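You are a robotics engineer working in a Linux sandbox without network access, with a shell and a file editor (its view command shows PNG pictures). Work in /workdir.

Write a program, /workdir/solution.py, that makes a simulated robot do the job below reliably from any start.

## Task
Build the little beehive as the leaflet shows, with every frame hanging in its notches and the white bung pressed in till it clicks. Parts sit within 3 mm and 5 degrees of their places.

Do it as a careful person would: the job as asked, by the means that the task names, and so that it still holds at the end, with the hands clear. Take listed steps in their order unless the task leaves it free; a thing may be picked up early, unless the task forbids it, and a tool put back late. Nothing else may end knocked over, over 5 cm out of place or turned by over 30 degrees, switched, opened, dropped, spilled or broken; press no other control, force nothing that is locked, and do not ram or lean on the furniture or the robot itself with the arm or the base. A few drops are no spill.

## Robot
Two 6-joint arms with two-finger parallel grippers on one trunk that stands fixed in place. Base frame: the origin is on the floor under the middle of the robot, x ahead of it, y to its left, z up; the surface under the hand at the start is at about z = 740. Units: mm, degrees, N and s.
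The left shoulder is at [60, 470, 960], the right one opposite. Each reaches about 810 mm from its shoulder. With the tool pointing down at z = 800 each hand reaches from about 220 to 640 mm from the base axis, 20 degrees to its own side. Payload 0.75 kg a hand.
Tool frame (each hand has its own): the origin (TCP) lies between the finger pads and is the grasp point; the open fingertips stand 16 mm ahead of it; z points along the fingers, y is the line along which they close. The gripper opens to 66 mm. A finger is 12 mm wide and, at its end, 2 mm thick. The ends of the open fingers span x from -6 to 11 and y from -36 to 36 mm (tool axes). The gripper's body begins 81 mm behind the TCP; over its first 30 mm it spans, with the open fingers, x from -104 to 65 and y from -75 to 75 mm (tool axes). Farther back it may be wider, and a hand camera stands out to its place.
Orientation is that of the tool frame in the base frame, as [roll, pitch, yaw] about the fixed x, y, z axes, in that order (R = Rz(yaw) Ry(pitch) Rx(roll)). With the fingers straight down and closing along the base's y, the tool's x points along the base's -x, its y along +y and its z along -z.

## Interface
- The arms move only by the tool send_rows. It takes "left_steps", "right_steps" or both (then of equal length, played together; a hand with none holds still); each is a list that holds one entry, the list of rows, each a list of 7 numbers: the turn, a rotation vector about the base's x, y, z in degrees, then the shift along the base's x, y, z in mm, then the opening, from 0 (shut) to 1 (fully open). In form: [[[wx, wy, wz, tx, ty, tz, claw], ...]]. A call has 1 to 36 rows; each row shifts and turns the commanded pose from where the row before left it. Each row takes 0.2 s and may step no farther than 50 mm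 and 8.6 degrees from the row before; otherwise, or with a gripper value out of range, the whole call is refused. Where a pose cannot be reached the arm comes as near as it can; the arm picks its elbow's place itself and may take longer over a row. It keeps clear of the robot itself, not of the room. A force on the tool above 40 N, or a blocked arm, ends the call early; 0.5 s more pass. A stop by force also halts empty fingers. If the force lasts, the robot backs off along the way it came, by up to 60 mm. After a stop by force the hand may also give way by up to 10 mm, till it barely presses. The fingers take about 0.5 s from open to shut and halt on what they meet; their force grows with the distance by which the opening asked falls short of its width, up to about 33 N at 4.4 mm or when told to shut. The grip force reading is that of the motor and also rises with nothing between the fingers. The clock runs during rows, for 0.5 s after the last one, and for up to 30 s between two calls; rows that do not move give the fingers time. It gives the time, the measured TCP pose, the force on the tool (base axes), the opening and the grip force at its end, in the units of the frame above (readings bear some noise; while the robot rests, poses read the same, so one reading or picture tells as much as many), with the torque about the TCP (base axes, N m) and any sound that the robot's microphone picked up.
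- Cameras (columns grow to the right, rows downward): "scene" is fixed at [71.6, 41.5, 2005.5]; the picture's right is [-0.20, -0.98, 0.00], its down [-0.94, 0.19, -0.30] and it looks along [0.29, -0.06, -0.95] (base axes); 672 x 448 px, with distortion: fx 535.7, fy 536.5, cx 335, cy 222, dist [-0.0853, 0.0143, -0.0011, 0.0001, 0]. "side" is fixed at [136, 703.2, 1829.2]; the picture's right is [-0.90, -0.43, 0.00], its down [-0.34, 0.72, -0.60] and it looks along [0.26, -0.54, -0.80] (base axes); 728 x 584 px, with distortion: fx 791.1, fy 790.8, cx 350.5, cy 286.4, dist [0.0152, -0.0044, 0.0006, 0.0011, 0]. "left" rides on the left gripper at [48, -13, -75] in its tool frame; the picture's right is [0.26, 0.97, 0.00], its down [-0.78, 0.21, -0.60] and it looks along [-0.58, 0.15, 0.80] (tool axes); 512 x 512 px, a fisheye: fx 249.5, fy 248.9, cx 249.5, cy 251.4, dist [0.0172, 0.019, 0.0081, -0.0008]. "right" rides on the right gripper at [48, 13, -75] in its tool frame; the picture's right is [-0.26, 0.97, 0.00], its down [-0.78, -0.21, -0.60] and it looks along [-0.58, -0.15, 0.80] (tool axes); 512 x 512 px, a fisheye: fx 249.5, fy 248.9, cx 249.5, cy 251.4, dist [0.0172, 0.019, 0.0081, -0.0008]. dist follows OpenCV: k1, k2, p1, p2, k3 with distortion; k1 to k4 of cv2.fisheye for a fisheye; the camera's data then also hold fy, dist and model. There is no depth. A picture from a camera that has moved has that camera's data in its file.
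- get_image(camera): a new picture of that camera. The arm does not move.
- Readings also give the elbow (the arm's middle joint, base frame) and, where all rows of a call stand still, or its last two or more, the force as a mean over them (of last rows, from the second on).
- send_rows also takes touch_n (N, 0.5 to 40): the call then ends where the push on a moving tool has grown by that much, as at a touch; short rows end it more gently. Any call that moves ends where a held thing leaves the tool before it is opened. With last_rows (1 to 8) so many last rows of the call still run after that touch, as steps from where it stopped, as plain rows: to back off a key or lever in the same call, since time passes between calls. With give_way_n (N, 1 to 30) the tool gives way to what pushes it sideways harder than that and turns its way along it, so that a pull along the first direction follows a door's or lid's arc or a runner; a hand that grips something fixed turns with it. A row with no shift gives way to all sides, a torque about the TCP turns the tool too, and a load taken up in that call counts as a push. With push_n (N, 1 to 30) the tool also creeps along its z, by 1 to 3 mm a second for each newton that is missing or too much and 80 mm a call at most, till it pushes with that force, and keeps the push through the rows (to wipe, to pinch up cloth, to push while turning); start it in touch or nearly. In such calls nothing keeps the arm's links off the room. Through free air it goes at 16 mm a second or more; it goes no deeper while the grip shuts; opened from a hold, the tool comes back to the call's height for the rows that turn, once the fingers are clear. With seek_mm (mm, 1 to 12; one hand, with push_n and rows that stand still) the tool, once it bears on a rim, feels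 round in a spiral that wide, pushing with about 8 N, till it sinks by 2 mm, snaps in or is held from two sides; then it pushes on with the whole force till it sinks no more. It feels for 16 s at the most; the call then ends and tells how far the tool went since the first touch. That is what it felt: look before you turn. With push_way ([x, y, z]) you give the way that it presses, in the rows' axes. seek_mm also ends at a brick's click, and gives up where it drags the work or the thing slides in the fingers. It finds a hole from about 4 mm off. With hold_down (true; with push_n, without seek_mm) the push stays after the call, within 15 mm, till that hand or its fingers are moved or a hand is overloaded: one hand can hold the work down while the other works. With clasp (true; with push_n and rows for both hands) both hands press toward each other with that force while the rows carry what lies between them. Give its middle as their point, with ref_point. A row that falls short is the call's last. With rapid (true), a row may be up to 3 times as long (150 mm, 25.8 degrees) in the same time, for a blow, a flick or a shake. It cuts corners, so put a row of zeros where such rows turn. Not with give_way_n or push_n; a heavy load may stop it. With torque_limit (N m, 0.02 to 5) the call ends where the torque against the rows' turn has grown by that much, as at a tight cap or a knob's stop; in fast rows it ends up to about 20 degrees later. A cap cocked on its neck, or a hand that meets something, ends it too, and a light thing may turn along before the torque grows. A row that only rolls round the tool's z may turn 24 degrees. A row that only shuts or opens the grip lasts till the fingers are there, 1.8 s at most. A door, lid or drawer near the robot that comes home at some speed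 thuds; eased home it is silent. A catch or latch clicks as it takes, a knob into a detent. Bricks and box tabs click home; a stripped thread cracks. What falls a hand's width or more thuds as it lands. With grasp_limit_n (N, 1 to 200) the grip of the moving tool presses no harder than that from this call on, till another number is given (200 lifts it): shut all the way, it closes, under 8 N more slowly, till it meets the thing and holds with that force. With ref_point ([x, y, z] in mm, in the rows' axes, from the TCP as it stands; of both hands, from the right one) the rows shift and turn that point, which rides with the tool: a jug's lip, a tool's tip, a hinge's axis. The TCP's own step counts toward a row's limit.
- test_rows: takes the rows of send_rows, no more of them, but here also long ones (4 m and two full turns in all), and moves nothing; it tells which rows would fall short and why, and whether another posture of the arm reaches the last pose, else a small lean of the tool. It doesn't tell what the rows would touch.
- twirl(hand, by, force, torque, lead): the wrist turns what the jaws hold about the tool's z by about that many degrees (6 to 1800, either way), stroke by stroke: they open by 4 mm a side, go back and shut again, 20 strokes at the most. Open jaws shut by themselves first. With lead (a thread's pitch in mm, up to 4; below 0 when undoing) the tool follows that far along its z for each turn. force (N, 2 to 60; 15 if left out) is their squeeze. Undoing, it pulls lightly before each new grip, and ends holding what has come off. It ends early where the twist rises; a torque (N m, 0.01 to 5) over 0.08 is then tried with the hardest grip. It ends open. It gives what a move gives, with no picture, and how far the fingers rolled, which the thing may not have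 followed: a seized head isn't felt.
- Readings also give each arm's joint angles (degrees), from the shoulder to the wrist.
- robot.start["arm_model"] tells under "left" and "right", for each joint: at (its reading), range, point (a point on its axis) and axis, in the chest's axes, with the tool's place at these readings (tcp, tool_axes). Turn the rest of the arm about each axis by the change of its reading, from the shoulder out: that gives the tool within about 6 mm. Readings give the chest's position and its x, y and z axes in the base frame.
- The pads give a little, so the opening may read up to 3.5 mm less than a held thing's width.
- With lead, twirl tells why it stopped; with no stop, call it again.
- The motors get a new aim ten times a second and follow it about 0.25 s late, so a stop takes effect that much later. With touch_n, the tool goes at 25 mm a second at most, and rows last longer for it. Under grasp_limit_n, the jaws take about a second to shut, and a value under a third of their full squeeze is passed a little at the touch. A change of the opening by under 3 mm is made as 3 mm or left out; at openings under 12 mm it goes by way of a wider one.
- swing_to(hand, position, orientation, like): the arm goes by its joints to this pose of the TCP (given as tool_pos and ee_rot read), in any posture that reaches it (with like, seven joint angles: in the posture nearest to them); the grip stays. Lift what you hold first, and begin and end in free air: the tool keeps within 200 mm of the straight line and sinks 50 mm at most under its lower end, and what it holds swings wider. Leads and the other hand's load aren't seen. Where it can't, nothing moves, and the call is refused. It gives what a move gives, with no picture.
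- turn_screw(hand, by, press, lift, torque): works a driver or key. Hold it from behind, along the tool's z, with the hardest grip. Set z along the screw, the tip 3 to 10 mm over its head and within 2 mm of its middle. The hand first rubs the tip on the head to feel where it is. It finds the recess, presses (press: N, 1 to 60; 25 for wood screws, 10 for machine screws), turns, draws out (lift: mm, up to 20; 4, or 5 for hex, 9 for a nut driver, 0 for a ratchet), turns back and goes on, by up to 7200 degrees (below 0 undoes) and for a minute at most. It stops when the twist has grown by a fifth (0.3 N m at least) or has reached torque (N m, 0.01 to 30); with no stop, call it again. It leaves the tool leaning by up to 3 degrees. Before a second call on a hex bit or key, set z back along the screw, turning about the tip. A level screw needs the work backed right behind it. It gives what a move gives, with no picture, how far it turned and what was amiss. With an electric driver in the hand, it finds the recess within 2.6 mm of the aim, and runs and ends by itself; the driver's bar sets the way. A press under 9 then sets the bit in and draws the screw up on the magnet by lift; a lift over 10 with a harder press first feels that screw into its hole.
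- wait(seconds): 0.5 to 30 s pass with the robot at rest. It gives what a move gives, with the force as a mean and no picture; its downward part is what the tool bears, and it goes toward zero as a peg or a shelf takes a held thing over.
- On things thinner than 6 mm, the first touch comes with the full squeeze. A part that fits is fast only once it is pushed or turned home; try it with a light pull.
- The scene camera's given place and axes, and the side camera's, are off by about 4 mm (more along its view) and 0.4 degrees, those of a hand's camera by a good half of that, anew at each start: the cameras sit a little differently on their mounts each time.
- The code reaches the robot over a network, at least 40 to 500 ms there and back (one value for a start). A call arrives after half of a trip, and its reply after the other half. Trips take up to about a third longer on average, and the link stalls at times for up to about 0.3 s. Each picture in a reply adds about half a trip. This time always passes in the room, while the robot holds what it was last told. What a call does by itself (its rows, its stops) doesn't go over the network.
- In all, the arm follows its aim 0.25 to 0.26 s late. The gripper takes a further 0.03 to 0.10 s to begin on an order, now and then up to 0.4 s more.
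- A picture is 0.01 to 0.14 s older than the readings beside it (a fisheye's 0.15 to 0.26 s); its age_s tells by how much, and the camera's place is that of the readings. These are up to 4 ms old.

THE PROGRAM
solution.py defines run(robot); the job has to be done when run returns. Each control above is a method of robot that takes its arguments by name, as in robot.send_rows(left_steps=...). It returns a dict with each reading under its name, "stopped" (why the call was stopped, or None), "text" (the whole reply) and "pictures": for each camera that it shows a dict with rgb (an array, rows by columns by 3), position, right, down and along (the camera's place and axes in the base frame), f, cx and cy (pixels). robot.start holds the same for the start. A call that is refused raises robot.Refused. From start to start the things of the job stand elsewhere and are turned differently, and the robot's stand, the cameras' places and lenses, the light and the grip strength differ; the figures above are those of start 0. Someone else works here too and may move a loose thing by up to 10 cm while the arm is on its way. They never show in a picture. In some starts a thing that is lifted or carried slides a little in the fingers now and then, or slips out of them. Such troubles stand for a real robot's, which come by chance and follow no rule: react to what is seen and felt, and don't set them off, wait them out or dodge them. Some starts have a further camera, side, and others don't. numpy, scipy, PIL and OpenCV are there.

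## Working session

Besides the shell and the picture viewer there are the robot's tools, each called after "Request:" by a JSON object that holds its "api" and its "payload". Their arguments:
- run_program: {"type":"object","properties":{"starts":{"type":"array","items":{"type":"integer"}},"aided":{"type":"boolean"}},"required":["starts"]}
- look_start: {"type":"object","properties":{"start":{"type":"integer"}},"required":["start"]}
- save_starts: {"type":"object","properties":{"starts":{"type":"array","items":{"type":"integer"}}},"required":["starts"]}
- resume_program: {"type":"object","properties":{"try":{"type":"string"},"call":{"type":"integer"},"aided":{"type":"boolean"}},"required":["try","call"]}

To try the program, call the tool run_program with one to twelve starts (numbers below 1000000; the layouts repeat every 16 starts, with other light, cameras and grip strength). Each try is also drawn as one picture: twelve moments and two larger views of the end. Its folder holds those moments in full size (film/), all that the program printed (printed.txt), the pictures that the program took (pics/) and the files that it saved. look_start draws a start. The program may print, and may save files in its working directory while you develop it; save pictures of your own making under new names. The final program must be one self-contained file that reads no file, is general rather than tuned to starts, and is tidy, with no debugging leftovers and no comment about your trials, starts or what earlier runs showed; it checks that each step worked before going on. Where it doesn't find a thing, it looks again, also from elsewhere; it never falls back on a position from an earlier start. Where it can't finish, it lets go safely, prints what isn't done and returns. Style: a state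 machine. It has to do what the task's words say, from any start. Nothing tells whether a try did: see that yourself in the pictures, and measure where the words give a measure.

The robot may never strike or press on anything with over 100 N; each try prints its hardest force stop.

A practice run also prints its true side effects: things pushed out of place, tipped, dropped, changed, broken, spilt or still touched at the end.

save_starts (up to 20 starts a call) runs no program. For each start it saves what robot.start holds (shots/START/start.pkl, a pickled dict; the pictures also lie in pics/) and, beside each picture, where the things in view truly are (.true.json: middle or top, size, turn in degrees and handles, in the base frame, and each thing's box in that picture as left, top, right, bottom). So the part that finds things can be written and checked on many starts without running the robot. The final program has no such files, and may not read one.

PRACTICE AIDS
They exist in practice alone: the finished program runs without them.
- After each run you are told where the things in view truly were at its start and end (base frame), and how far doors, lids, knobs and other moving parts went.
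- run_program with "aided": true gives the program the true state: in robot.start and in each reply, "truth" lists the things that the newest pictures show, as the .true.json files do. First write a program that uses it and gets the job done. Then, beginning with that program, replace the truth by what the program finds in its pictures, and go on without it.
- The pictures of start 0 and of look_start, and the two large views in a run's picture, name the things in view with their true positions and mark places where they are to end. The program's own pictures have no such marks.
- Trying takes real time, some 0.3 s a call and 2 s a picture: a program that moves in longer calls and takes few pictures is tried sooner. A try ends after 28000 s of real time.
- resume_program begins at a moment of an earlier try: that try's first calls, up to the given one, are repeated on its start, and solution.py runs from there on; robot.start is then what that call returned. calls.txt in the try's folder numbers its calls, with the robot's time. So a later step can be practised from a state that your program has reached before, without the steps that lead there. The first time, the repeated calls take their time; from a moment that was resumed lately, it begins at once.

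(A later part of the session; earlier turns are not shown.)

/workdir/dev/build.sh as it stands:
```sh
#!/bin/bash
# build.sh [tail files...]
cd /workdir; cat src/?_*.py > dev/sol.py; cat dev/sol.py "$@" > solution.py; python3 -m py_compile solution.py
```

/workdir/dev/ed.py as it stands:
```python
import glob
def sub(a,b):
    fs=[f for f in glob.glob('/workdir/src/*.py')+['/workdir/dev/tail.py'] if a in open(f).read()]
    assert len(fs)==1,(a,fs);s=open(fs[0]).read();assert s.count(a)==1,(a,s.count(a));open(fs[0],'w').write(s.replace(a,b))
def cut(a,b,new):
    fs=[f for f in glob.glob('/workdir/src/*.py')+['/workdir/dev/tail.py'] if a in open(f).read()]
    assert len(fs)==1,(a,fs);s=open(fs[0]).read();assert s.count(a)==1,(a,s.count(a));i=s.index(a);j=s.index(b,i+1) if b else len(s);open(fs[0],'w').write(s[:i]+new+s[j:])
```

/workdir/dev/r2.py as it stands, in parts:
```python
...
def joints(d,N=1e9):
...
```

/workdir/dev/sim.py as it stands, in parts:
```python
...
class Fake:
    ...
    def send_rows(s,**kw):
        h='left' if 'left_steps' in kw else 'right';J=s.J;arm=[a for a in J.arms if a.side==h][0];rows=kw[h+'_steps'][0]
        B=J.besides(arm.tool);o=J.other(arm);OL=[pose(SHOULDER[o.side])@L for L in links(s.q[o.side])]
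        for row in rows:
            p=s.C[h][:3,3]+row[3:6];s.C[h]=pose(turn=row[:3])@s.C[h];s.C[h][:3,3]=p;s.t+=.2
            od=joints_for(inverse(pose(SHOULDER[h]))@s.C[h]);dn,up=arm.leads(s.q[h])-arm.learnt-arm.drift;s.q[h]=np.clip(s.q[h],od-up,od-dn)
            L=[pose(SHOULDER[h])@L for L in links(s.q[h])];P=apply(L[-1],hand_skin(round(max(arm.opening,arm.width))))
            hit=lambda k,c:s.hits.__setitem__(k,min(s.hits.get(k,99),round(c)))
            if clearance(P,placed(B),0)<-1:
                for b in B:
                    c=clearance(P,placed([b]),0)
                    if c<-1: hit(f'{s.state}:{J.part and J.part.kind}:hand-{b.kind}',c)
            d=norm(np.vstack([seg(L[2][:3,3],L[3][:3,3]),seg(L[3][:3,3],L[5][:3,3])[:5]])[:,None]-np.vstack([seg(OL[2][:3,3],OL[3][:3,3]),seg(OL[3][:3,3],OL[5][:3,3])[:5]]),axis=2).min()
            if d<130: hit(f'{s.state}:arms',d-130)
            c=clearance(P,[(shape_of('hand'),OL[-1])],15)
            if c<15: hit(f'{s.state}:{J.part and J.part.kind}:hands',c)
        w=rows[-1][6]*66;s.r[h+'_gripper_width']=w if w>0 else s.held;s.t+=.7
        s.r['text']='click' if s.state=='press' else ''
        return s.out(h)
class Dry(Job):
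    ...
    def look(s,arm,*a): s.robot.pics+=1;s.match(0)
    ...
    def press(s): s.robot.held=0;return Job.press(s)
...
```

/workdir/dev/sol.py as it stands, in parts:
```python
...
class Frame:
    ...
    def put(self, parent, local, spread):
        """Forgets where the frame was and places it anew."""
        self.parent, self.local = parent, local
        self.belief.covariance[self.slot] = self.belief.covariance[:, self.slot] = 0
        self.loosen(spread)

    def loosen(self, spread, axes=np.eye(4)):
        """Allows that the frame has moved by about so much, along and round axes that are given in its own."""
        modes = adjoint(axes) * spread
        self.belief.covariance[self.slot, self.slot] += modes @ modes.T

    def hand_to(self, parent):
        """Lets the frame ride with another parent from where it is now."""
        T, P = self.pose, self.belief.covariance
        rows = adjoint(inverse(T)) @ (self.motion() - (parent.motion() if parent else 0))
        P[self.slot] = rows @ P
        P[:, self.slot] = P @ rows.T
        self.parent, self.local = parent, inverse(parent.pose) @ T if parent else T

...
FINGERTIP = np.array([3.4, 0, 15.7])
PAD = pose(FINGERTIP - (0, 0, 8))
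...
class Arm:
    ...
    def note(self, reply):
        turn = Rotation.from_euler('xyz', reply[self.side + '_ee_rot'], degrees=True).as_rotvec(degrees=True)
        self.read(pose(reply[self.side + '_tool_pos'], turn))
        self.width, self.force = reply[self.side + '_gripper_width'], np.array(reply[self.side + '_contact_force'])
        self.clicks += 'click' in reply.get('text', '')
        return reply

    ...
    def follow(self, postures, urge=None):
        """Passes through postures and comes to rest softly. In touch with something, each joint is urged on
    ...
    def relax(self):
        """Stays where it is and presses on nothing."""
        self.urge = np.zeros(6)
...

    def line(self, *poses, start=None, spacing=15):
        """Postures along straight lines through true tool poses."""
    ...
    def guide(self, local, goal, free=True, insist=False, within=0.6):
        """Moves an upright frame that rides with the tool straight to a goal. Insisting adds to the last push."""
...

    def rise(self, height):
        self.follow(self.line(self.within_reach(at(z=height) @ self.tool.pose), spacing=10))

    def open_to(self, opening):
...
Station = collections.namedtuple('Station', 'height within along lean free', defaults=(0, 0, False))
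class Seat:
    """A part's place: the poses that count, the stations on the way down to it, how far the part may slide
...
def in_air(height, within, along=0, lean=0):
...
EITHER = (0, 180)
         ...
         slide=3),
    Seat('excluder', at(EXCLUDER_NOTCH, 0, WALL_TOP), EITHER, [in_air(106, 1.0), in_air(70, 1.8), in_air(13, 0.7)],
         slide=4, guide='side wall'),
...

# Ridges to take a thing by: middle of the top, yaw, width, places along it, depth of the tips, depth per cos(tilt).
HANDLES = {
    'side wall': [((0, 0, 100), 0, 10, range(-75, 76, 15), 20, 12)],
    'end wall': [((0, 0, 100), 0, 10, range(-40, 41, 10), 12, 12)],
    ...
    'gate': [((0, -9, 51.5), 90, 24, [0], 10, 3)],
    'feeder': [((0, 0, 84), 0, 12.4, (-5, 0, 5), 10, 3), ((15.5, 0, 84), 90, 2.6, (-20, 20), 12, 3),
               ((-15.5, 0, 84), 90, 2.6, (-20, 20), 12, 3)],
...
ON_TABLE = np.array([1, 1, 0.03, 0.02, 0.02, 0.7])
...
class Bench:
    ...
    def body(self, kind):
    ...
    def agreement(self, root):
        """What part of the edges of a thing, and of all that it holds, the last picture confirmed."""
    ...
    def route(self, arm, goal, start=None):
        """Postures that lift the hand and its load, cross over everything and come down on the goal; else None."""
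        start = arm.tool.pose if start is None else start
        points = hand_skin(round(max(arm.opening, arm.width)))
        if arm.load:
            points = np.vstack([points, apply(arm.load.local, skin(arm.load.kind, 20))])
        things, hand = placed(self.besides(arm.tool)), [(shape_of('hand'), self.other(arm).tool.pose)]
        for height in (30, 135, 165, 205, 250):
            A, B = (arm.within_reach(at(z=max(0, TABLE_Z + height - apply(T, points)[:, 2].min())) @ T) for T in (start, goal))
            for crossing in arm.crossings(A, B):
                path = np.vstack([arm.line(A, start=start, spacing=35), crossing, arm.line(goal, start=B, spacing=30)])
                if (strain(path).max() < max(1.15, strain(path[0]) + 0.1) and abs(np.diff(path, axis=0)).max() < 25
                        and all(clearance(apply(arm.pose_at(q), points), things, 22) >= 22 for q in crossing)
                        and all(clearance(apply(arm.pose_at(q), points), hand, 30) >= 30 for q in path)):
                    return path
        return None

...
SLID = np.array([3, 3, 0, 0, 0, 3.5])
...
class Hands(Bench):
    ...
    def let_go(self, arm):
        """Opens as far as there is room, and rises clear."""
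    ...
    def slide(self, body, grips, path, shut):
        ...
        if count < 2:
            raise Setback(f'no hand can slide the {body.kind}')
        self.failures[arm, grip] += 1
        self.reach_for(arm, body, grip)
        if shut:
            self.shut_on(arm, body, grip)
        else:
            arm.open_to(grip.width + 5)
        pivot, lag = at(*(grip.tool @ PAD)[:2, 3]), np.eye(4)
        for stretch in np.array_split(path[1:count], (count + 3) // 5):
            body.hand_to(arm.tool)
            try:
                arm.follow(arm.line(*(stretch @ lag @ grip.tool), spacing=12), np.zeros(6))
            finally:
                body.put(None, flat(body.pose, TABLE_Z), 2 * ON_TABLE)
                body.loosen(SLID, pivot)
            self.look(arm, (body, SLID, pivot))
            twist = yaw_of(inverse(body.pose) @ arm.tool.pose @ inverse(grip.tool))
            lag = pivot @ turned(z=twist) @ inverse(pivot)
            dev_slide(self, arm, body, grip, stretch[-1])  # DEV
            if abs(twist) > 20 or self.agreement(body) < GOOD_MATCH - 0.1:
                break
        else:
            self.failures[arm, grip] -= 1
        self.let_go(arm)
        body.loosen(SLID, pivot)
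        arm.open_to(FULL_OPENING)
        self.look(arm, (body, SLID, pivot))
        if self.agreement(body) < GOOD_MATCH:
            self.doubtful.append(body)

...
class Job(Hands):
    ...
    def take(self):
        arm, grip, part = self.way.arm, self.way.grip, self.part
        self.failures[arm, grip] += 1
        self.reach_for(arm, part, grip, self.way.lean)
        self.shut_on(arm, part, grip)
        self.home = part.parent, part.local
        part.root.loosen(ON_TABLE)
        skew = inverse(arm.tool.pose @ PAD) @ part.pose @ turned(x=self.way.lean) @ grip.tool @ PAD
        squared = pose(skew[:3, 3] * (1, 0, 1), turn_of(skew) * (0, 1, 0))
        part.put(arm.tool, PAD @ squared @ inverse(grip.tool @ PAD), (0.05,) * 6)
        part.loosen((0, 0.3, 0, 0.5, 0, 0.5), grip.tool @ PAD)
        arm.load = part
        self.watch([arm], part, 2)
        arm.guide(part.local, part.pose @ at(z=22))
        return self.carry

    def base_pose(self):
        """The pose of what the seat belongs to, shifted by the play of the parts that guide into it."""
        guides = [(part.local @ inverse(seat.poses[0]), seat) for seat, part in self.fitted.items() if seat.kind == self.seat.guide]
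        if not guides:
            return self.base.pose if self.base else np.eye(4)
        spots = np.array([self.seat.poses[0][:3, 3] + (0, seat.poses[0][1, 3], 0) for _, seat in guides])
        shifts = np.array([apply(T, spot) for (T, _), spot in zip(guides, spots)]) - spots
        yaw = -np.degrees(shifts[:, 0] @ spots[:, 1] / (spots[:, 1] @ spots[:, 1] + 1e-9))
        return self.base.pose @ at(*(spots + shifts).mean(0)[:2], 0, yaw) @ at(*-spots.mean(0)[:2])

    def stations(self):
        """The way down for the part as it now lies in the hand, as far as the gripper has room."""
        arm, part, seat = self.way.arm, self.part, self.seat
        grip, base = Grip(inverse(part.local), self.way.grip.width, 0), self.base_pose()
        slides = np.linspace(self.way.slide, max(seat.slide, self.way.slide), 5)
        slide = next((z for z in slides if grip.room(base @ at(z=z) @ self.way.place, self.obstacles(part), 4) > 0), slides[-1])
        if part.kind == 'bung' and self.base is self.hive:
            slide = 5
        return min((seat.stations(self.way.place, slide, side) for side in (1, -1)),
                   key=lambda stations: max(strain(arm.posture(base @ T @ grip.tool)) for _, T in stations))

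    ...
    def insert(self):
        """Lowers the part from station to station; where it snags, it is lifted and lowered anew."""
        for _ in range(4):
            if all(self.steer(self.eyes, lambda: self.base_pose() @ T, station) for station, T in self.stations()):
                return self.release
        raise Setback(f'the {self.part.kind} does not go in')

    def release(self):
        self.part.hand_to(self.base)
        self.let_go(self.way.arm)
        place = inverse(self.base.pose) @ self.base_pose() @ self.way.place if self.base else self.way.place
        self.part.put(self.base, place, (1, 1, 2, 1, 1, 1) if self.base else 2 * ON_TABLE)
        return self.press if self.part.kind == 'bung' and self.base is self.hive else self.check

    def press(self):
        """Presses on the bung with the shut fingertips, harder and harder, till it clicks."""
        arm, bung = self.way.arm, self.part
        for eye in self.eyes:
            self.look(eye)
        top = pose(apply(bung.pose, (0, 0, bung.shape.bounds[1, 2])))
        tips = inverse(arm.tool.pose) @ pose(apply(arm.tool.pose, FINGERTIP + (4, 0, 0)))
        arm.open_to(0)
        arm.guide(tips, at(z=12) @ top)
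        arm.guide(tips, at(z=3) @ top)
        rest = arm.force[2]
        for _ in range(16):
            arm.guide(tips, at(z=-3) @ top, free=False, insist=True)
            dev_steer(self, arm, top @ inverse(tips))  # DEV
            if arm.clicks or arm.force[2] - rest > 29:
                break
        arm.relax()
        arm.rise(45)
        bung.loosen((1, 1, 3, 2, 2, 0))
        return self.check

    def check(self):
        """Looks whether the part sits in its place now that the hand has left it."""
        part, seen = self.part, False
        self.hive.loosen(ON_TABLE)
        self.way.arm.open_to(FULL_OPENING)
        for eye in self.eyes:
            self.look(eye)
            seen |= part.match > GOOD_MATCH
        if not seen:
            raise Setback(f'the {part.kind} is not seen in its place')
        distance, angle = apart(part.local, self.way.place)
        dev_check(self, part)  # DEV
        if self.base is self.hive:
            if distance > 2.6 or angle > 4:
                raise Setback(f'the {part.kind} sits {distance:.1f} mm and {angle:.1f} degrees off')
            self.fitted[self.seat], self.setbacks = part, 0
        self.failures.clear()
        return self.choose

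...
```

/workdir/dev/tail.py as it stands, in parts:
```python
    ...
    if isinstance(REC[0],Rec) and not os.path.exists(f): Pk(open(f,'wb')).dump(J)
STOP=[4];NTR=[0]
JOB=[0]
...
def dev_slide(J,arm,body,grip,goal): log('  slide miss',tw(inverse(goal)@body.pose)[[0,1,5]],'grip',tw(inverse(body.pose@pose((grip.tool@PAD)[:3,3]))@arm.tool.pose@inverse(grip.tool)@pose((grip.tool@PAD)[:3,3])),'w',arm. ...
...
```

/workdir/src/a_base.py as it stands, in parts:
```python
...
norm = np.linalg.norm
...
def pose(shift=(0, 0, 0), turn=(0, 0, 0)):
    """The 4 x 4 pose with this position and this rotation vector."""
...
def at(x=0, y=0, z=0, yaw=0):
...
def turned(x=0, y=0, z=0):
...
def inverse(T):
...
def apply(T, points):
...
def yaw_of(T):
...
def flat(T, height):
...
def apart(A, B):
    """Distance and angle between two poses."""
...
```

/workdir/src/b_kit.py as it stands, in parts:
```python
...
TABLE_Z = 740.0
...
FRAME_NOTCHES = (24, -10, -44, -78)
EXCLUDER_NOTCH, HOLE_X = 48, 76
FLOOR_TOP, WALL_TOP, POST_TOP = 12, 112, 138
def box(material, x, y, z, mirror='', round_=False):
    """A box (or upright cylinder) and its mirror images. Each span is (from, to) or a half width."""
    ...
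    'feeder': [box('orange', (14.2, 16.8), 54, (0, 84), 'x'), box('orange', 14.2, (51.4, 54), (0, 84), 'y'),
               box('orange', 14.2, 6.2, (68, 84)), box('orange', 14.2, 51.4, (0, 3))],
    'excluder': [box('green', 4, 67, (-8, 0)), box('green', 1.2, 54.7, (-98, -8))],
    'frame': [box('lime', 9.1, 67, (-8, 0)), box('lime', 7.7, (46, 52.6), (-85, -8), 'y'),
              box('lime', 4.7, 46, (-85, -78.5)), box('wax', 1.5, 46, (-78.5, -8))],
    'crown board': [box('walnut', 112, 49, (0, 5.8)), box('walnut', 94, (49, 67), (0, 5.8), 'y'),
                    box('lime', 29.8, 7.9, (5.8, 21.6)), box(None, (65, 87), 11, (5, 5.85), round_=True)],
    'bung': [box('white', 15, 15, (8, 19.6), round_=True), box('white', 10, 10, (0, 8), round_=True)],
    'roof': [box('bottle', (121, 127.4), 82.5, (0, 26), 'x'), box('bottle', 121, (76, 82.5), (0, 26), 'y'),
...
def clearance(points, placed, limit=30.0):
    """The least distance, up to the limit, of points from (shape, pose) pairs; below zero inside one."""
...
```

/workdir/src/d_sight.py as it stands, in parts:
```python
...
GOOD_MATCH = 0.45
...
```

View /workdir/dev/a.png

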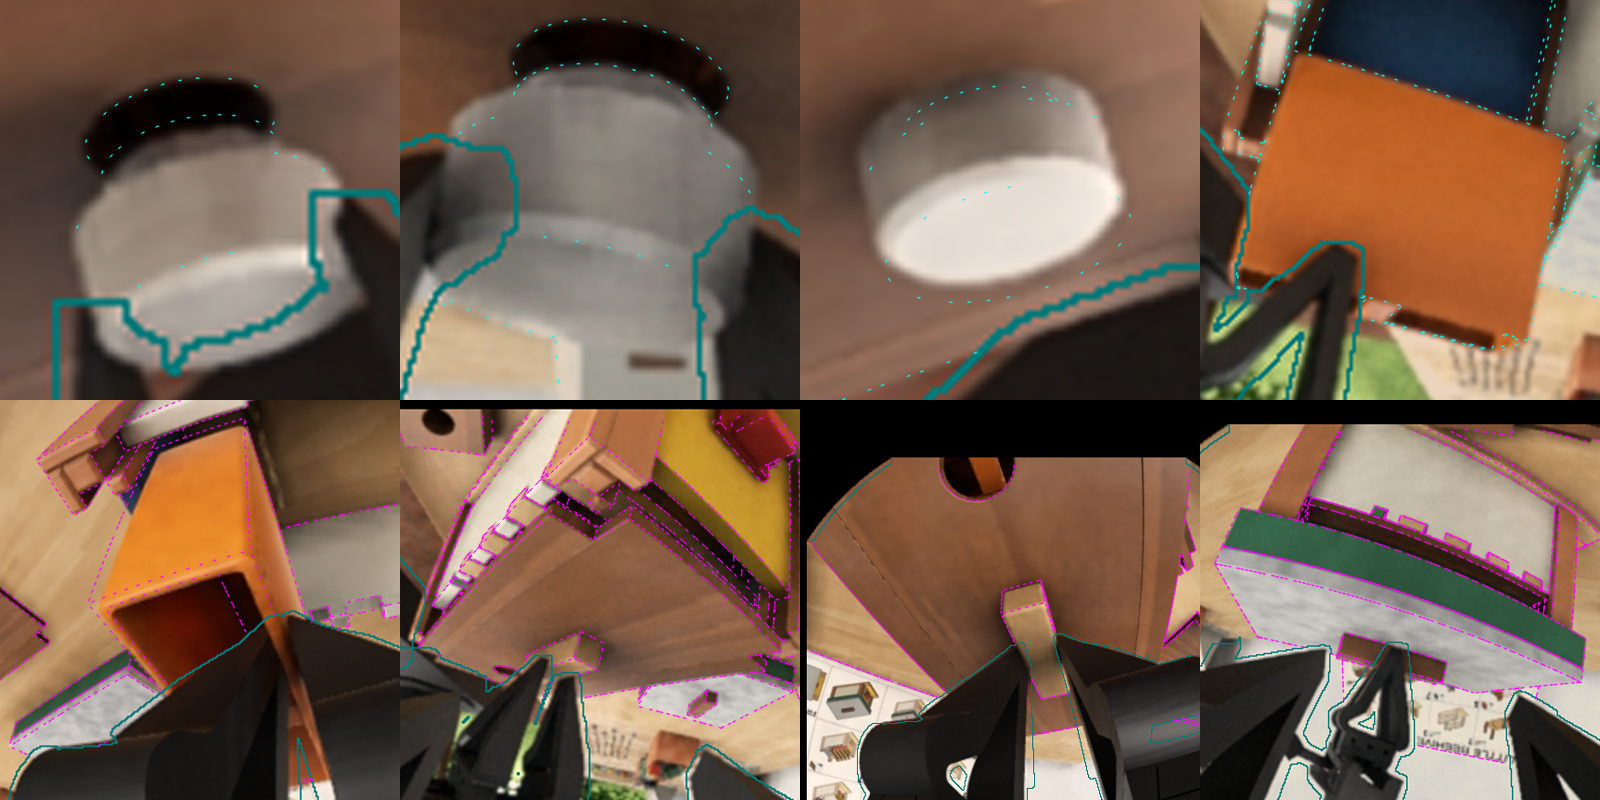

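```bash
cd /workdir/dev && export OMP_NUM_THREADS=1 OPENBLAS_NUM_THREADS=1 && cat > e1.py <<'E'
from ed import *
sub("box('white', 15, 15, (8, 19.6), round_=True), box('white', 10, 10, (0, 8), round_=True)","box('white', 15, 15, (6.5, 19.6), round_=True), box('white', 10.2, 10.2, (0.2, 6.5), round_=True)")
sub("box('orange', 14.2, 6.2, (68, 84))","box('orange', 14.2, 5, (68, 84))")
sub("((0, 0, 84), 0, 12.4,","((0, 0, 84), 0, 11,")
sub("box('green', 1.2, 54.7","box('green', 1.5, 54.7")
sub("box('wax', 1.5, 46","box('wax', 2, 46")
sub("box('lime', 29.8, 7.9","box('lime', 29.4, 7.9")
sub("'click' in reply.get('text', '')","any(sound in str(reply.get('heard')) for sound in ('snap', 'click'))")
cut("    Seat('excluder'","]\n\n# Ridges","""    Seat('excluder', at(EXCLUDER_NOTCH, 0, WALL_TOP), EITHER, [in_air(106, 1.2), in_air(70, 1.8), in_air(13, 0.9)],
         slide=4, guide='side wall'),
    *(Seat('frame', at(x, 0, WALL_TOP), EITHER, [in_air(98, 1.8), in_air(50, 2.5), in_air(13, 0.9)], slide=4, guide='side wall')
      for x in FRAME_NOTCHES),
    Seat('crown board', at(z=WALL_TOP), [0], [in_air(45, 2.5), in_air(31, 1.3), Station(17, 2.5)]),
    Seat('bung', at(HOLE_X, 0, WALL_TOP), range(0, 360, 30), [in_air(35, 2), in_air(10, 0.7)], guide='crown board'),
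    Seat('roof', at(z=POST_TOP - 30), EITHER, [in_air(50, 3), in_air(36, 1.6), in_air(5, 1.2)]),
""")
sub("""        if part.kind == 'bung' and self.base is self.hive:
            slide = 5
""","""        if self.is_push_fit():
            slide = 4.5
""")
sub("""    def base_pose(self):""","""    def is_push_fit(self):
        return self.part.kind == 'bung' and self.base is self.hive

    def base_pose(self):""")
sub("""                return self.release
        raise""","""                if self.is_push_fit():
                    self.way.arm.push(self.part.local, self.base_pose() @ self.way.place)
                return self.release
        raise""")
sub("""        return self.press if self.part.kind == 'bung' and self.base is self.hive else self.check""","""        return self.check""")
cut("    def press(self):","    def check(self):","""    def press(self):
        \"\"\"Presses on the bung with the shut fingertips.\"\"\"
        arm, bung = self.way.arm, self.part
        self.setbacks += 1
        top = pose(apply(bung.pose, (0, 0, bung.shape.bounds[1, 2])))
        tips = inverse(arm.tool.pose) @ pose(apply(arm.tool.pose, FINGERTIP + (4, 0, 0)))
        arm.open_to(0)
        arm.guide(tips, at(z=12) @ top)
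        arm.guide(tips, at(z=3) @ top)
        arm.push(tips, at(z=-2) @ top)
        arm.relax()
        arm.rise(45)
        bung.loosen((1, 1, 3, 2, 2, 0))
        return self.check

""")
sub("""    def rise(self, height):""","""    def push(self, local, goal):
        \"\"\"Pushes a frame that rides with the tool down on a goal, harder and harder, till something clicks.\"\"\"
        for _ in range(20):
            if self.clicks or norm(self.force) > 34:
                return
            self.guide(local, at(z=-3) @ goal, free=False, insist=True)

    def rise(self, height):""")
sub("""            if distance > 2.6 or angle > 4:
""","""            if self.is_push_fit() and not self.way.arm.clicks and distance < 8 and self.setbacks < 3:
                return self.press
            if distance > 2.6 or angle > 4:
""")
sub("""        arm.load = part
""","""        arm.load, arm.clicks = part, 0
""")
cut("""        pivot, lag = at(*(grip.tool""","""        self.let_go(arm)
        body.loosen(SLID""","""        pivot, lag = at(*(grip.tool @ PAD)[:2, 3]), np.eye(4)
        stretches, urge = np.array_split(path[1:count], (count + 3) // 5), np.zeros(6)
        for stretch in stretches + [path[count - 1:count]] * 2:
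            postures = arm.line(*(stretch @ lag @ grip.tool), spacing=12)
            body.hand_to(arm.tool)
            try:
                arm.follow(postures, urge)
            finally:
                body.put(None, flat(body.pose, TABLE_Z), 2 * ON_TABLE)
                body.loosen(SLID, pivot)
            self.look(arm, (body, SLID, pivot))
            twist = yaw_of(inverse(body.pose) @ arm.tool.pose @ inverse(grip.tool))
            lag, urge = pivot @ turned(z=twist) @ inverse(pivot), 0.9 * (urge + postures[-1] - arm.joints.reading)
            distance, angle = apart(body.pose, path[count - 1])
            dev_slide(self, arm, body, grip, stretch[-1])  # DEV
            if distance < 6 and angle < 3:
                self.failures[arm, grip] -= 1
                break
            if abs(twist) > 20 or norm(arm.force) > 28 or self.agreement(body) < GOOD_MATCH - 0.1:
                break
""")
sub("STOP=[4]","STOP=[6]")
E
python3 e1.py && ./build.sh dev/tail.py && sed -i "s/s.r\['text'\]='click' if s.state=='press' else ''/s.r['heard']='snap' if s.state=='insert' else ''/" sim.py && tail -12 sim.py && time python3 sim.py 0 1 2 3 4 5 6 7 8 9 10 11 12 13 14 15
```

```text
        if k=='take': out.append('%s%s%.0f%s%s'%(J.part.kind[:3],J.way.arm.side[0].upper(),np.degrees(np.arccos(-J.way.grip.tool[2,2])),'/%d'%J.way.lean if J.way.lean else '','v%d'%J.way.slide if J.way.slide else ''))
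        if k in('set_aside','draw_near'): out.append(k.upper())
        if k=='slide_hive': out.append('(%.0f,%.0f,%.0f)'%tuple(J.routes[0][-1]-J.routes[0][0]))
    def tr(J,t): out.append(f'<{R.state}: {t}>');dev_trouble(J,t)
    S.dev_state=st;S.dev_trouble=tr;S.print=lambda *a,**k:print(*a,**k) if k else 0
    try: J.run()
    except RuntimeError: pass
    except Exception: out.append(traceback.format_exc()[-350:])
    return f"{n}: {len(J.fitted)} done t{R.t:.0f} calls{R.n} pics{R.pics} cpu{time.process_time()-t0:.0f} "+' '.join(out)+(f'\n     HITS {R.hits}' if R.hits else '')
MOVE=os.environ.get('MOVE','floor,feeder,bung,crown board,roof').split(',')
if __name__=='__main__':
    for r in mp.Pool(2).imap(job,[int(a) for a in sys.argv[1:]]): print(r,flush=True)
0: 14 done t883 calls312 pics300 cpu75 SET_ASIDE bunL20 (-20,100,142) sidL40v30 sidL50v30 SET_ASIDE feeR10 (-110,-50,60) endL40v20 entL40v20 gatR20 feeR30 excL30 fraL30 fraL30 fraL30 fraL30 croR10 bunL30 rooR10
1: 14 done t764 calls285 pics287 cpu53 (0,50,15) sidL50v30 (-50,20,-38) sidL30/7 endL60v30 entL20 gatL30 feeR20 excL40 fraL30 fraL20 fraL20 fraL20 croR30 bunR20 DRAW_NEAR rooR40
2: 14 done t805 calls298 pics286 cpu90 (-10,-20,60) sidL60v40 (-20,40,-60) sidL50v30 endR60/7v40 entL50v30 gatL40 (-20,20,-38) feeR20 excL50 fraL40v4 fraL40 fraL40 fraL40v4 croR20 bunR40 DRAW_NEAR rooR20
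3: 14 done t718 calls264 pics260 cpu45 sidL60v40 (-40,50,-30) sidL20 endL40v40 entL20 gatL30 feeR10 excL30 fraL30 fraL20 fraL20 fraL20 croR20 bunR10 rooR20
4: 14 done t751 calls277 pics258 cpu48 (-40,70,0) sidL40v30 <carry: the right hand finds no free way out> (-10,-30,-22) sidL20 endL40v30 entL20 gatL20 feeR20 excL30 fraL20 fraL20 fraL20 fraL10 croR20 bunL40 rooR10
5: 14 done t794 calls288 pics287 cpu47 (-50,10,-75) sidL50v30 sidL40v30 (10,0,-60) endL40v30 (-30,10,23) entL30 gatL40 feeR10 excL40 fraL30 fraL30 fraL20 fraL20 croR20 bunR10 rooR40
6: 14 done t738 calls275 pics266 cpu36 (-60,30,38) sidL40v30 (10,40,-30) sidL20/7 endL40v20 entL20 gatL20 feeR20 excL20 fraL20 fraL20 fraL10 fraL10 croR30 bunR20 rooR40
7: 14 done t945 calls333 pics299 cpu69 (-50,0,105) sidL60v40 sidL50/13v30 (30,40,-113) endL40v30 (-10,0,172) (-50,80,68) entL50v30 SET_ASIDE feeR10 (-110,10,0) gatL30 feeR30 excL60 fraL40v4 fraL40 fraL30 fraL30 croR20 bunL50 rooR20
8: 14 done t775 calls284 pics277 cpu41 (10,50,30) sidL40v30 (-30,10,-45) sidL20 endL40v40 entL20 gatL20 feeR30v3 excL30 fraL30 fraL20 fraL20 fraL20 (-20,-80,0) croR20 bunL40 rooR30
9: 14 done t768 calls278 pics275 cpu35 (0,80,-82) sidL30 sidL20/7 endL10 (-50,-40,105) entL20 gatL20 feeR20 excL40 fraL30 fraL20 fraL20 fraL20 croR30 bunR20 rooR30
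10: 14 done t714 calls260 pics266 cpu34 (-90,60,8) sidL60v40 sidL20 endL40v30 entL10 gatL20 feeR20 excL30 fraL20 fraL20 fraL20 fraL10 croR30 bunR20 rooR40
11: 14 done t791 calls281 pics283 cpu41 (0,40,15) sidL60v40 sidL40v30 (-20,0,127) endL40v20 entL50v30 gatR20 feeL30 excL30 fraL30 fraL30 fraL40 fraL40v4 croR30 bunR50 rooR30
12: 14 done t837 calls309 pics297 cpu192 SET_ASIDE feeR10 (-20,50,30) sidL60v40 sidL50/7v30 (-20,-60,-98) endL40v40 (10,80,68) entL40v20 gatL40 (0,-20,-22) feeR10 excL60 fraL50v4 fraL40 fraL40 fraL40v4 croR20 bunR20 rooR20
13: 14 done t703 calls261 pics245 cpu31 (-30,80,-8) sidL40v30 sidL20 endL40v40 entL10 gatL20 feeR20 excL30 fraL20 fraL20 fraL10 fraL10 croR30 bunR50 rooR40
14: 14 done t819 calls298 pics287 cpu48 (-20,40,8) sidL30 SET_ASIDE bunR10 (-30,30,158) (-20,90,52) sidL30 endL40v40 entL20 gatL20 feeR20 excL30 fraL20 fraL20 fraL20 fraL20 croR40 bunR20 rooR40
15: 14 done t823 calls293 pics279 cpu67 (-90,-20,120) sidL30 sidL40/7 endL20 (50,30,-142) entL40v20 gatL20 feeR30 (-90,20,22) excL30 fraL30 fraL20 fraL20 fraL10 croR20 bunL30 rooR20
real	8m8.537s
user	15m53.247s
sys	0m0.570s
```

```bash
cd /workdir/dev && export OMP_NUM_THREADS=1 OPENBLAS_NUM_THREADS=1 && cat > e1.py <<'E'
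from ed import *
sub("""        for height in (30, 135""","""        berth = clearance(apply(start, points), hand, 35) - 5
        for height in (30, 135""")
sub("hand, 30) >= 30 for q in path","hand, berth) >= berth for q in path")
E
python3 e1.py && ./build.sh dev/tail.py && python3 sim.py 4
```

```text
4: 14 done t735 calls271 pics257 cpu48 (-40,70,0) sidL40v30 (-10,-30,-22) sidL20 endL40v30 entL20 gatL20 feeR20 excL30 fraL20 fraL20 fraL20 fraL10 croR20 bunL40 rooR10
```

Request:
{"api": "run_program", "payload": {"starts": [48,49,55,62], "aided": true}}

```text
start 48: the program ran to its end; ended at 1627 s after 956 calls; force stops 0; side effects: hv bung is still touched; picture: runs/013_start48/film.png
truly, at the start (base frame, mm): hive floor middle [544.0, -141.0, 809.0], turned -170.0 degrees; notched side wall middle [572.0, 196.0, 798.0], turned -84.0 degrees; notched side wall middle [624.0, 201.0, 798.0], turned -84.0 degrees; end wall middle [527.0, 123.0, 798.0], turned -84.0 degrees; entrance wall middle [510.0, 258.0, 798.0], turned -84.0 degrees; wax frame middle [383.0, 355.0, 808.0], turned -84.0 degrees; wax frame middle [387.0, 311.0, 808.0], turned -84.0 degrees; wax frame middle [391.0, 267.0, 808.0], turned -84.0 degrees; wax frame middle [396.0, 224.0, 808.0], turned -84.0 degrees; queen excluder middle [400.0, 180.0, 802.0], turned -84.0 degrees; candy feeder middle [353.0, -162.0, 782.0], turned -1.0 degrees; entrance gate middle [317.0, 52.0, 770.0], turned -80.0 degrees; crown board middle [364.0, -383.0, 751.0], turned -86.0 degrees; hive roof middle [581.0, -421.0, 768.0], turned 85.0 degrees; feed hole bung middle [479.0, 6.0, 750.0], turned -103.0 degrees; small parts block middle [332.0, 27.0, 753.0], turned -80.0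 degrees
truly, at the end (base frame, mm): hive floor middle [427.0, -103.0, 809.0], turned 9.0 degrees; notched side wall middle [439.0, -38.0, 802.0], turned 9.0 degrees; notched side wall middle [457.0, -161.0, 802.0], turned 9.0 degrees; end wall middle [553.0, -84.0, 802.0], turned -81.0 degrees; entrance wall middle [337.0, -116.0, 802.0], turned -82.0 degrees; wax frame middle [404.0, -107.0, 809.0], turned -172.0 degrees; wax frame middle [438.0, -101.0, 809.0], turned -171.0 degrees; wax frame middle [472.0, -96.0, 809.0], turned -172.0 degrees; queen excluder middle [496.0, -94.0, 803.0], turned -171.0 degrees; candy feeder middle [523.0, -89.0, 794.0], turned 8.0 degrees; entrance gate middle [324.0, -117.0, 778.0], turned -82.0 degrees; crown board middle [446.0, -100.0, 863.0], turned 9.0 degrees; hive roof middle [581.0, -421.0, 768.0], turned 85.0 degrees; feed hole bung middle [519.0, -85.0, 908.0], turned -59.0 degrees; small parts block middle [331.0, 27.0, 753.0], turned -80.0 degrees; slotted board middle [572.0, 196.0, 750.0], turned -84.0 degrees
Setback: the right arm stopped: stopped in row 11 (right hand): the held thing left the tool; the commanded pose is now the measured one
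Setback: the frame does not go in
Setback: the frame does not go in
Setback: the frame does not go in
Setback: the left arm is at the end of its reach
Setback: the left hand finds no free way

start 49: the program ran to its end; ended at 996 s after 562 calls; force stops 0; side effects: hv back is still touched; picture: runs/013_start49/film.png
truly, at the start (base frame, mm): hive floor middle [559.0, -46.0, 809.0], turned -83.0 degrees; notched side wall middle [590.0, 296.0, 798.0], turned -103.0 degrees; notched side wall middle [641.0, 284.0, 798.0], turned -103.0 degrees; end wall middle [524.0, 242.0, 798.0], turned -103.0 degrees; entrance wall middle [551.0, 375.0, 798.0], turned -103.0 degrees; wax frame middle [395.0, 413.0, 808.0], turned -92.0 degrees; wax frame middle [393.0, 369.0, 808.0], turned -92.0 degrees; wax frame middle [392.0, 325.0, 808.0], turned -92.0 degrees; wax frame middle [390.0, 281.0, 808.0], turned -92.0 degrees; queen excluder middle [388.0, 237.0, 802.0], turned -92.0 degrees; candy feeder middle [327.0, -138.0, 782.0], turned -38.0 degrees; entrance gate middle [389.0, 110.0, 770.0], turned -90.0 degrees; crown board middle [446.0, -362.0, 751.0], turned -87.0 degrees; hive roof middle [664.0, -368.0, 768.0], turned 89.0 degrees; feed hole bung middle [358.0, -38.0, 750.0], turned 113.0 degrees; frame cradle middle [392.0, 325.0, 791.0], turned -92.0 degrees
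truly, at the end (base frame, mm): hive floor middle [500.0, 13.0, 809.0], turned -118.0 degrees; notched side wall middle [545.0, -35.0, 802.0], turned -118.0 degrees; notched side wall middle [435.0, 24.0, 802.0], turned -118.0 degrees; end wall middle [437.0, -99.0, 958.0], turned 155.0 degrees; entrance wall middle [553.0, 374.0, 798.0], turned -103.0 degrees; wax frame middle [395.0, 413.0, 808.0], turned -92.0 degrees; wax frame middle [393.0, 369.0, 808.0], turned -92.0 degrees; wax frame middle [392.0, 325.0, 808.0], turned -92.0 degrees; wax frame middle [390.0, 281.0, 808.0], turned -92.0 degrees; queen excluder middle [388.0, 237.0, 802.0], turned -92.0 degrees; candy feeder middle [327.0, -138.0, 782.0], turned -38.0 degrees; entrance gate middle [387.0, 113.0, 769.0], turned -93.0 degrees; crown board middle [446.0, -362.0, 751.0], turned -87.0 degrees; hive roof middle [664.0, -368.0, 768.0], turned 89.0 degrees; feed hole bung middle [358.0, -38.0, 750.0], turned 113.0 degrees; small parts block middle [396.0, 85.0, 753.0], turned -93.0 degrees
Setback: the left arm stopped: stopped in row 19 (left hand): the arm was blocked; the commanded pose is now the measured one
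Setback: the end wall does not go in
Setback: the end wall does not go in
Setback: the end wall does not go in
Setback: the left arm is at the end of its reach
Setback: the left arm is at the end of its reach

start 55: the program ran to its end; ended at 891 s after 374 calls; force stops 0; side effects: none; picture: runs/013_start55/film.png
truly, at the start (base frame, mm): hive floor middle [595.0, -111.0, 809.0], turned -165.0 degrees; notched side wall middle [643.0, 214.0, 798.0], turned -89.0 degrees; notched side wall middle [695.0, 215.0, 798.0], turned -89.0 degrees; end wall middle [592.0, 145.0, 798.0], turned -89.0 degrees; entrance wall middle [586.0, 281.0, 798.0], turned -89.0 degrees; wax frame middle [414.0, 383.0, 808.0], turned -75.0 degrees; wax frame middle [425.0, 341.0, 808.0], turned -75.0 degrees; wax frame middle [437.0, 298.0, 808.0], turned -75.0 degrees; wax frame middle [448.0, 256.0, 808.0], turned -75.0 degrees; queen excluder middle [460.0, 213.0, 802.0], turned -75.0 degrees; candy feeder middle [390.0, -108.0, 782.0], turned -5.0 degrees; entrance gate middle [460.0, 116.0, 770.0], turned -80.0 degrees; crown board middle [433.0, -351.0, 751.0], turned -88.0 degrees; hive roof middle [650.0, -475.0, 768.0], turned 99.0 degrees; feed hole bung middle [584.0, 36.0, 750.0], turned 173.0 degrees; small parts block middle [475.0, 91.0, 753.0], turned -80.0 degrees
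truly, at the end (base frame, mm): hive floor middle [558.0, -81.0, 809.0], turned -169.0 degrees; notched side wall middle [552.0, -145.0, 802.0], turned -169.0 degrees; notched side wall middle [528.0, -23.0, 802.0], turned -169.0 degrees; end wall middle [589.0, 145.0, 798.0], turned -88.0 degrees; entrance wall middle [573.0, 281.0, 797.0], turned -88.0 degrees; wax frame middle [414.0, 383.0, 808.0], turned -75.0 degrees; wax frame middle [425.0, 341.0, 808.0], turned -75.0 degrees; wax frame middle [437.0, 298.0, 808.0], turned -75.0 degrees; wax frame middle [448.0, 256.0, 808.0], turned -75.0 degrees; queen excluder middle [460.0, 213.0, 802.0], turned -75.0 degrees; candy feeder middle [456.0, -606.0, 782.0], turned -60.0 degrees; entrance gate middle [460.0, 116.0, 770.0], turned -80.0 degrees; crown board middle [433.0, -351.0, 751.0], turned -88.0 degrees; hive roof middle [650.0, -475.0, 768.0], turned 99.0 degrees; feed hole bung middle [584.0, 36.0, 750.0], turned 173.0 degrees; frame cradle middle [437.0, 298.0, 791.0], turned -75.0 degrees
Setback: the feeder is not where it was
Setback: the end wall is not where it was
Setback: the rack is nowhere to be seen
Setback: the rack is nowhere to be seen
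Not fitted: end wall, entrance wall, gate, feeder, excluder, frame, frame, frame, frame, crown board, bung, roof

start 62: the program ran to its end; ended at 1164 s after 729 calls; force stops 0; side effects: hv gate is still touched; picture: runs/013_start62/film.png
truly, at the start (base frame, mm): hive floor middle [567.0, -21.0, 809.0], turned 88.0 degrees; notched side wall middle [585.0, 338.0, 798.0], turned -87.0 degrees; notched side wall middle [637.0, 340.0, 798.0], turned -87.0 degrees; end wall middle [536.0, 267.0, 798.0], turned -87.0 degrees; entrance wall middle [525.0, 403.0, 798.0], turned -87.0 degrees; wax frame middle [408.0, 393.0, 808.0], turned -101.0 degrees; wax frame middle [399.0, 349.0, 808.0], turned -101.0 degrees; wax frame middle [391.0, 306.0, 808.0], turned -101.0 degrees; wax frame middle [383.0, 263.0, 808.0], turned -101.0 degrees; queen excluder middle [375.0, 220.0, 802.0], turned -101.0 degrees; candy feeder middle [314.0, -96.0, 782.0], turned -174.0 degrees; entrance gate middle [403.0, 105.0, 770.0], turned -120.0 degrees; crown board middle [357.0, -321.0, 751.0], turned -89.0 degrees; hive roof middle [573.0, -337.0, 768.0], turned -101.0 degrees; feed hole bung middle [435.0, -148.0, 750.0], turned 139.0 degrees; frame cradle middle [391.0, 306.0, 791.0], turned -101.0 degrees
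truly, at the end (base frame, mm): hive floor middle [512.0, 42.0, 809.0], turned -103.0 degrees; notched side wall middle [567.0, 7.0, 802.0], turned -103.0 degrees; notched side wall middle [446.0, 37.0, 802.0], turned -103.0 degrees; end wall middle [482.0, -82.0, 802.0], turned -13.0 degrees; entrance wall middle [532.0, 130.0, 802.0], turned 167.0 degrees; wax frame middle [408.0, 393.0, 808.0], turned -101.0 degrees; wax frame middle [399.0, 349.0, 808.0], turned -101.0 degrees; wax frame middle [391.0, 306.0, 808.0], turned -101.0 degrees; wax frame middle [383.0, 263.0, 808.0], turned -101.0 degrees; queen excluder middle [375.0, 220.0, 802.0], turned -101.0 degrees; candy feeder middle [314.0, -96.0, 782.0], turned -174.0 degrees; entrance gate middle [536.0, 144.0, 821.0], turned 165.0 degrees; crown board middle [357.0, -321.0, 751.0], turned -89.0 degrees; hive roof middle [573.0, -337.0, 768.0], turned -101.0 degrees; feed hole bung middle [475.0, -601.0, 750.0], turned 43.0 degrees; small parts block middle [396.0, 77.0, 753.0], turned -119.0 degrees
Setback: the bung is not seen in its place
Setback: the gate does not go in
Setback: the gate does not go in
Setback: the gate does not go in
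Setback: the gate does not go in
Setback: the gate does not go in
```

```bash
cd /workdir/dev && ./lg '013*'
```

```text
013_start48: 11:SLIDE_H 36:sidL60x10 111:sidL60x10 181:SLIDE_H <203 right arm  11 (right hand): held thing left tool; co> 208:SLIDE_H 233:endL40x18 334:entL50x8 387:SLIDE_H 405:SLIDE_H 424:gatR20x6 467:feeR30x5 515:SLIDE_H 538:excL50x5 584:fraL40x4 631:fraL40x6 678:fraL30x4 725:fraL30x6 <781 frame does not go in>x4 <819 frame does not go in>x4 <855 frame does not go in>x5 893:croR10x4 932:bunL50 <950 left arm is at end of its reach> <956 left hand finds no free way> END 956 t1627 cpu244
013_start49: 6BADFIND:bung 8BADFIND:floor 14BADFIND:crown 14:SLIDE_H 37:sidL50x8 98:SLIDE_H 124:sidL40/x7 168:endL60x11 <237 left arm  19 (left hand): arm was blocked; commanded>x23 <354 end wall does not go in>x15 <422 end wall does not go in>x21 <509 end wall does not go in>x3 <533 left arm is at end of its reach>x4 <562 left arm is at end of its reach> END 562 t994 cpu211
013_start55: 3BADFIND:crown 4BADFIND:crown 24:SET_ASI 24:feeR10 <33 feeder is not where it was> 39:SLIDE_H 69:SET_ASI 69:feeR20x2 100:SLIDE_H 126:sidL40x7 184:sidL40/x8 240:SLIDE_H 263:SLIDE_H 290:endL40 <298 end wall is not where it was> 319BADFIND:rack <330 rack is nowhere to be seen> 353BADFIND:rack 355BADFIND:rack 358BADFIND:rack <366 rack is nowhere to be seen> 372:FINISH END 374 t891 cpu134
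013_start62: 14:SLIDE_H 31:sidL30x8 94:SET_ASI 94:bunR10x2 <120 bung is not seen in its place> 124:SLIDE_H 150:SLIDE_H 178:sidL30x8 223:endL40x8 284:SLIDE_H 305:SLIDE_H 329:entL20x9 391:gatL20x13 <473 gate does not go in>x17 <563 gate does not go in>x11 <625 gate does not go in>x9 <677 gate does not go in>x8 <729 gate does not go in> END 729 t1163 cpu161
```

```bash
cd /workdir/dev && ./lg 013_start48 181 233 | cut -c1-130; ./lg 013_start48 725 782 | cut -c1-130; ./lg 013_start48 931 956 a| cut -c1-130; grep -h "slide miss" ../runs/013*/log.txt | sed -E 's/ +/ /g; s/\[ /[/g; s/ t[0-9]+ slide miss//; s/([ \[-])0\./\1./g' | cut -c1-100 | awk 'NR%2==0'
```

```text
181 plan 18 [563.0 -119.9 -50.0] end->(503,-100,55) ent->(503,-170,2) exc->(503,-80,25)
181 == slide_hive end wall
200 slide [5.3 -10.9 -4.3] grip [.4 1.4 .5 -.1 .3 2.6] w 24.2 F [7.2 3.7 .7] agree .75
202 slide [12.2 -39.4 -16.2] grip [-.5 6.2 -1.6 -.3 .1 18.6] w 27.8 F [-11.8 -6.6 .1] agree .73
203 >> {'stopped': 'stopped in row 11 (right hand): the held thing left the tool; the commanded pose is now the measured one', 'st
203 TROUBLE the right arm stopped: stopped in row 11 (right hand): the held thing left the tool; the commanded pose is now the mea
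203 == recover end wall
207 == choose end wall
208 plan 15 [573.9 -147.9 20.7] end->(504,-78,51) fra->(494,-68,28)
208 == slide_hive end wall
223 slide [4.4 -21.0 -5.7] grip [-.1 2.2 2.1 -.3 .0 3.5] w 24.2 F [-3.6 -5.7 .2] agree .7
225 slide [-.7 -6.6 1.1] grip [-.0 4.0 .4 -.0 -.5 2.6] w 23.9 F [16.6 4.3 -.2] agree .76
227 slide [-1.9 -4.8 .5] grip [.1 4.2 .7 -.3 .3 1.8] w 23.9 F [.8 -6.3 5.1] agree .73
232 == choose end wall
233 plan 13 [507.1 -83.4 51.3] gat->(507,-183,-1) exc->(497,-73,29)
233 == take end wall left grip [-37.5 .0 96.6] tilt 40 lean 0 slide 40.0 cost .8
725 plan 1 [408.1 -99.8 8.8]
725 == take frame left grip [-.0 -14.9 7.4] tilt 30 lean 0 slide .0 cost .3
739 == carry frame
745 == insert frame
749 z98 [-.3 -.5 1.9 -.2 .0 .1] hand [-.9 .2 -.3] Fz -.3 T-B [.1 .5 -.4] tilt 0
753 z98 [-.3 1.0 6.8 .5 .0 .0] hand [-.8 .2 -.5] Fz 1.5 T-B [.7 .4 -.3] tilt 0
756 z98 [-.5 -.2 -2.0 -1.0 .0 .1] hand [-.8 .5 -.1] Fz -3.2 T-B [.0 1.3 .5] tilt 1
764 z98 [.0 -.6 -.4 .2 -.1 .3] hand [-.8 .4 -.2] Fz -3.8 T-B [.4 .7 -.1] tilt 0
771 z98 [.5 .5 -.6 .0 .0 -.2] hand [-.8 .3 -.4] Fz -.6 T-B [.7 .7 .1] tilt 0
777 z98 [-.3 .5 .2 -.2 .1 .2] hand [-.8 .3 -.2] Fz 1.9 T-B [-.2 .5 -.7] tilt 0
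781 TROUBLE the frame does not go in
781 == recover frame
931 look right lea.7 roo.9 rac.9 cra.8 cro.9 flo.7 blo.5
931 CHECK crown board [-.5 -.2 .3 .0 .1 .1] T-B [-.3 .2 -.3] tilt 0
931 == choose crown board
932 look scene lea1.0 roo.8 rac.8 sid.5 ent.6 cra.9 cro.8 flo.7 blo.9 gat.4 bun1.0
932 plan 0 [407.8 -99.6 8.9]
932 == take bung left grip [8.5 4.9 27.0] tilt 50 lean 0 slide .0 cost .4
935 look left lea1.0 rac.8 sid.5 fra.5 fra.4 exc.8 cro1.0 flo.6 blo.7 bun.8
941 look left lea1.0 rac.7 sid.7 fra.6 fra.6 exc.7 cro.6 flo.6 blo.9 bun.5
944 look left lea.9 rac.8 sid.6 fra.7 fra.0 fra.0 exc.8 cro.4 flo.5 blo.9 bun.5
944 look left lea.9 rac.8 sid.6 fra.7 fra.0 fra.0 exc.8 cro.4 flo.5 blo.9 bun.5
944 look left lea.9 rac.8 sid.6 fra.7 fra.0 fra.0 exc.8 cro.4 flo.5 blo.9 bun.6
945 == carry bung
946 look left lea.9 rac.8 sid.3 fra.6 exc.8 cro1.0 flo.5 blo.7
949 look right lea.8 rac.8 sid.6 cra.8 fra.8 fra.6 exc.7 cro.9 flo.8 bun.6
950 look left lea.8 roo.8 sid.9 cro.9 flo.8 bun.3
950 == insert bung
950 TROUBLE the left arm is at the end of its reach
950 == recover bung
954 == carry bung
955 look left lea.8 roo.9 sid.9 cro.9 flo.8 bun.2
956 TROUBLE the left hand finds no free way
956 Traceback (most recent call last):
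956 END cpu 244.44
24 [-1.9 1.4 .4] grip [.2 -.8 -.7 .0 -.1 2.8] w 24.2 F [-9.2 -7.7 -.9] agree .8
28 [4.6 5.3 -2.8] grip [.1 -.4 -1.2 -.3 -.1 3.8] w 24.2 F [-17.6 -5.5 .0] agree .71
200 [5.3 -10.9 -4.3] grip [.4 1.4 .5 -.1 .3 2.6] w 24.2 F [7.2 3.7 .7] agree .75
223 [4.4 -21.0 -5.7] grip [-.1 2.2 2.1 -.3 .0 3.5] w 24.2 F [-3.6 -5.7 .2] agree .7
227 [-1.9 -4.8 .5] grip [.1 4.2 .7 -.3 .3 1.8] w 23.9 F [.8 -6.3 5.1] agree .73
414 [6.9 18.2 6.5] grip [-.6 1.4 1.8 .5 -.1 -4.1] w 23.9 F [.7 3.4 .5] agree .66
418 [-1.8 3.5 .4] grip [-.4 1.3 .5 .1 .2 -4.6] w 23.9 F [13.8 12.8 -.1] agree .62
530 [1.3 1.5 .4] grip [-1.2 -.3 -.5 -.0 -.1 5.0] w 24.4 F [12.6 4.9 .1] agree .72
29 [6.1 -14.1 -5.7] grip [-.3 -1.0 -2.1 .2 .3 4.9] w 23.9 F [1.0 -1.6 .1] agree .88
114 [-2.2 4.3 2.1] grip [-1.3 -.1 .2 -.4 .0 -1.2] w 23.9 F [1.0 -1.4 .0] agree .88
118 [-2.2 4.7 1.2] grip [-2.0 -.4 .0 -.0 -.1 -2.2] w 23.9 F [6.9 -.9 4.3] agree .9
59 [3.3 6.3 -4.4] grip [.3 1.5 -1.6 -.2 .1 3.8] w 23.7 F [-12.5 -3.3 .0] agree .76
63 [-.1 -5.2 2.0] grip [-.2 1.3 1.0 .0 -.3 3.3] w 23.7 F [19.8 6.8 -2.4] agree .63
120 [2.6 -3.6 -1.0] grip [-1.2 .8 -.4 -.3 .1 2.4] w 24.0 F [-8.2 -13.7 .2] agree .84
255 [-4.7 -9.2 4.8] grip [-1.6 -.0 .6 -.1 -.0 -4.7] w 24.0 F [8.0 5.0 -2.7] agree .77
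276 [-9.2 -22.3 9.7] grip [-.4 .1 -1.3 -.0 -.3 -7.8] w 25.3 F [-4.1 -1.6 -.9] agree .69
280 [2.9 12.3 -4.4] grip [-1.3 .3 -1.5 -.1 .4 -.3] w 23.7 F [-5.1 -11.4 -.2] agree .74
284 [3.9 1.7 -.9] grip [-1.4 .2 -1.4 .2 -.3 1.4] w 23.7 F [11.2 13.0 -.6] agree .79
138 [12.9 5.8 -4.2] grip [-4.6 -.5 -.7 -.7 -.4 3.1] w 24.6 F [-1.5 3.9 -1.8] agree .67
142 [4.2 3.5 -.1] grip [-1.5 -.0 .5 .0 -.1 1.8] w 23.8 F [-8.2 10.7 -.2] agree .64
168 [9.7 17.7 -7.9] grip [.5 -.2 -1.2 -.3 .1 5.6] w 24.7 F [2.4 2.2 1.3] agree .73
172 [3.2 1.3 .1] grip [-3.8 -.1 1.0 .0 .3 10.7] w 26.2 F [.6 -1.6 -5.7] agree .71
299 [3.0 -4.3 -1.5] grip [1.3 -.1 -.1 -.2 -.1 3.4] w 23.8 F [12.8 -9.0 .3] agree .74
321 [6.6 -7.9 -3.1] grip [-1.4 -.0 -.7 -.1 .1 4.2] w 24.2 F [-14.2 7.6 -.4] agree .82
```

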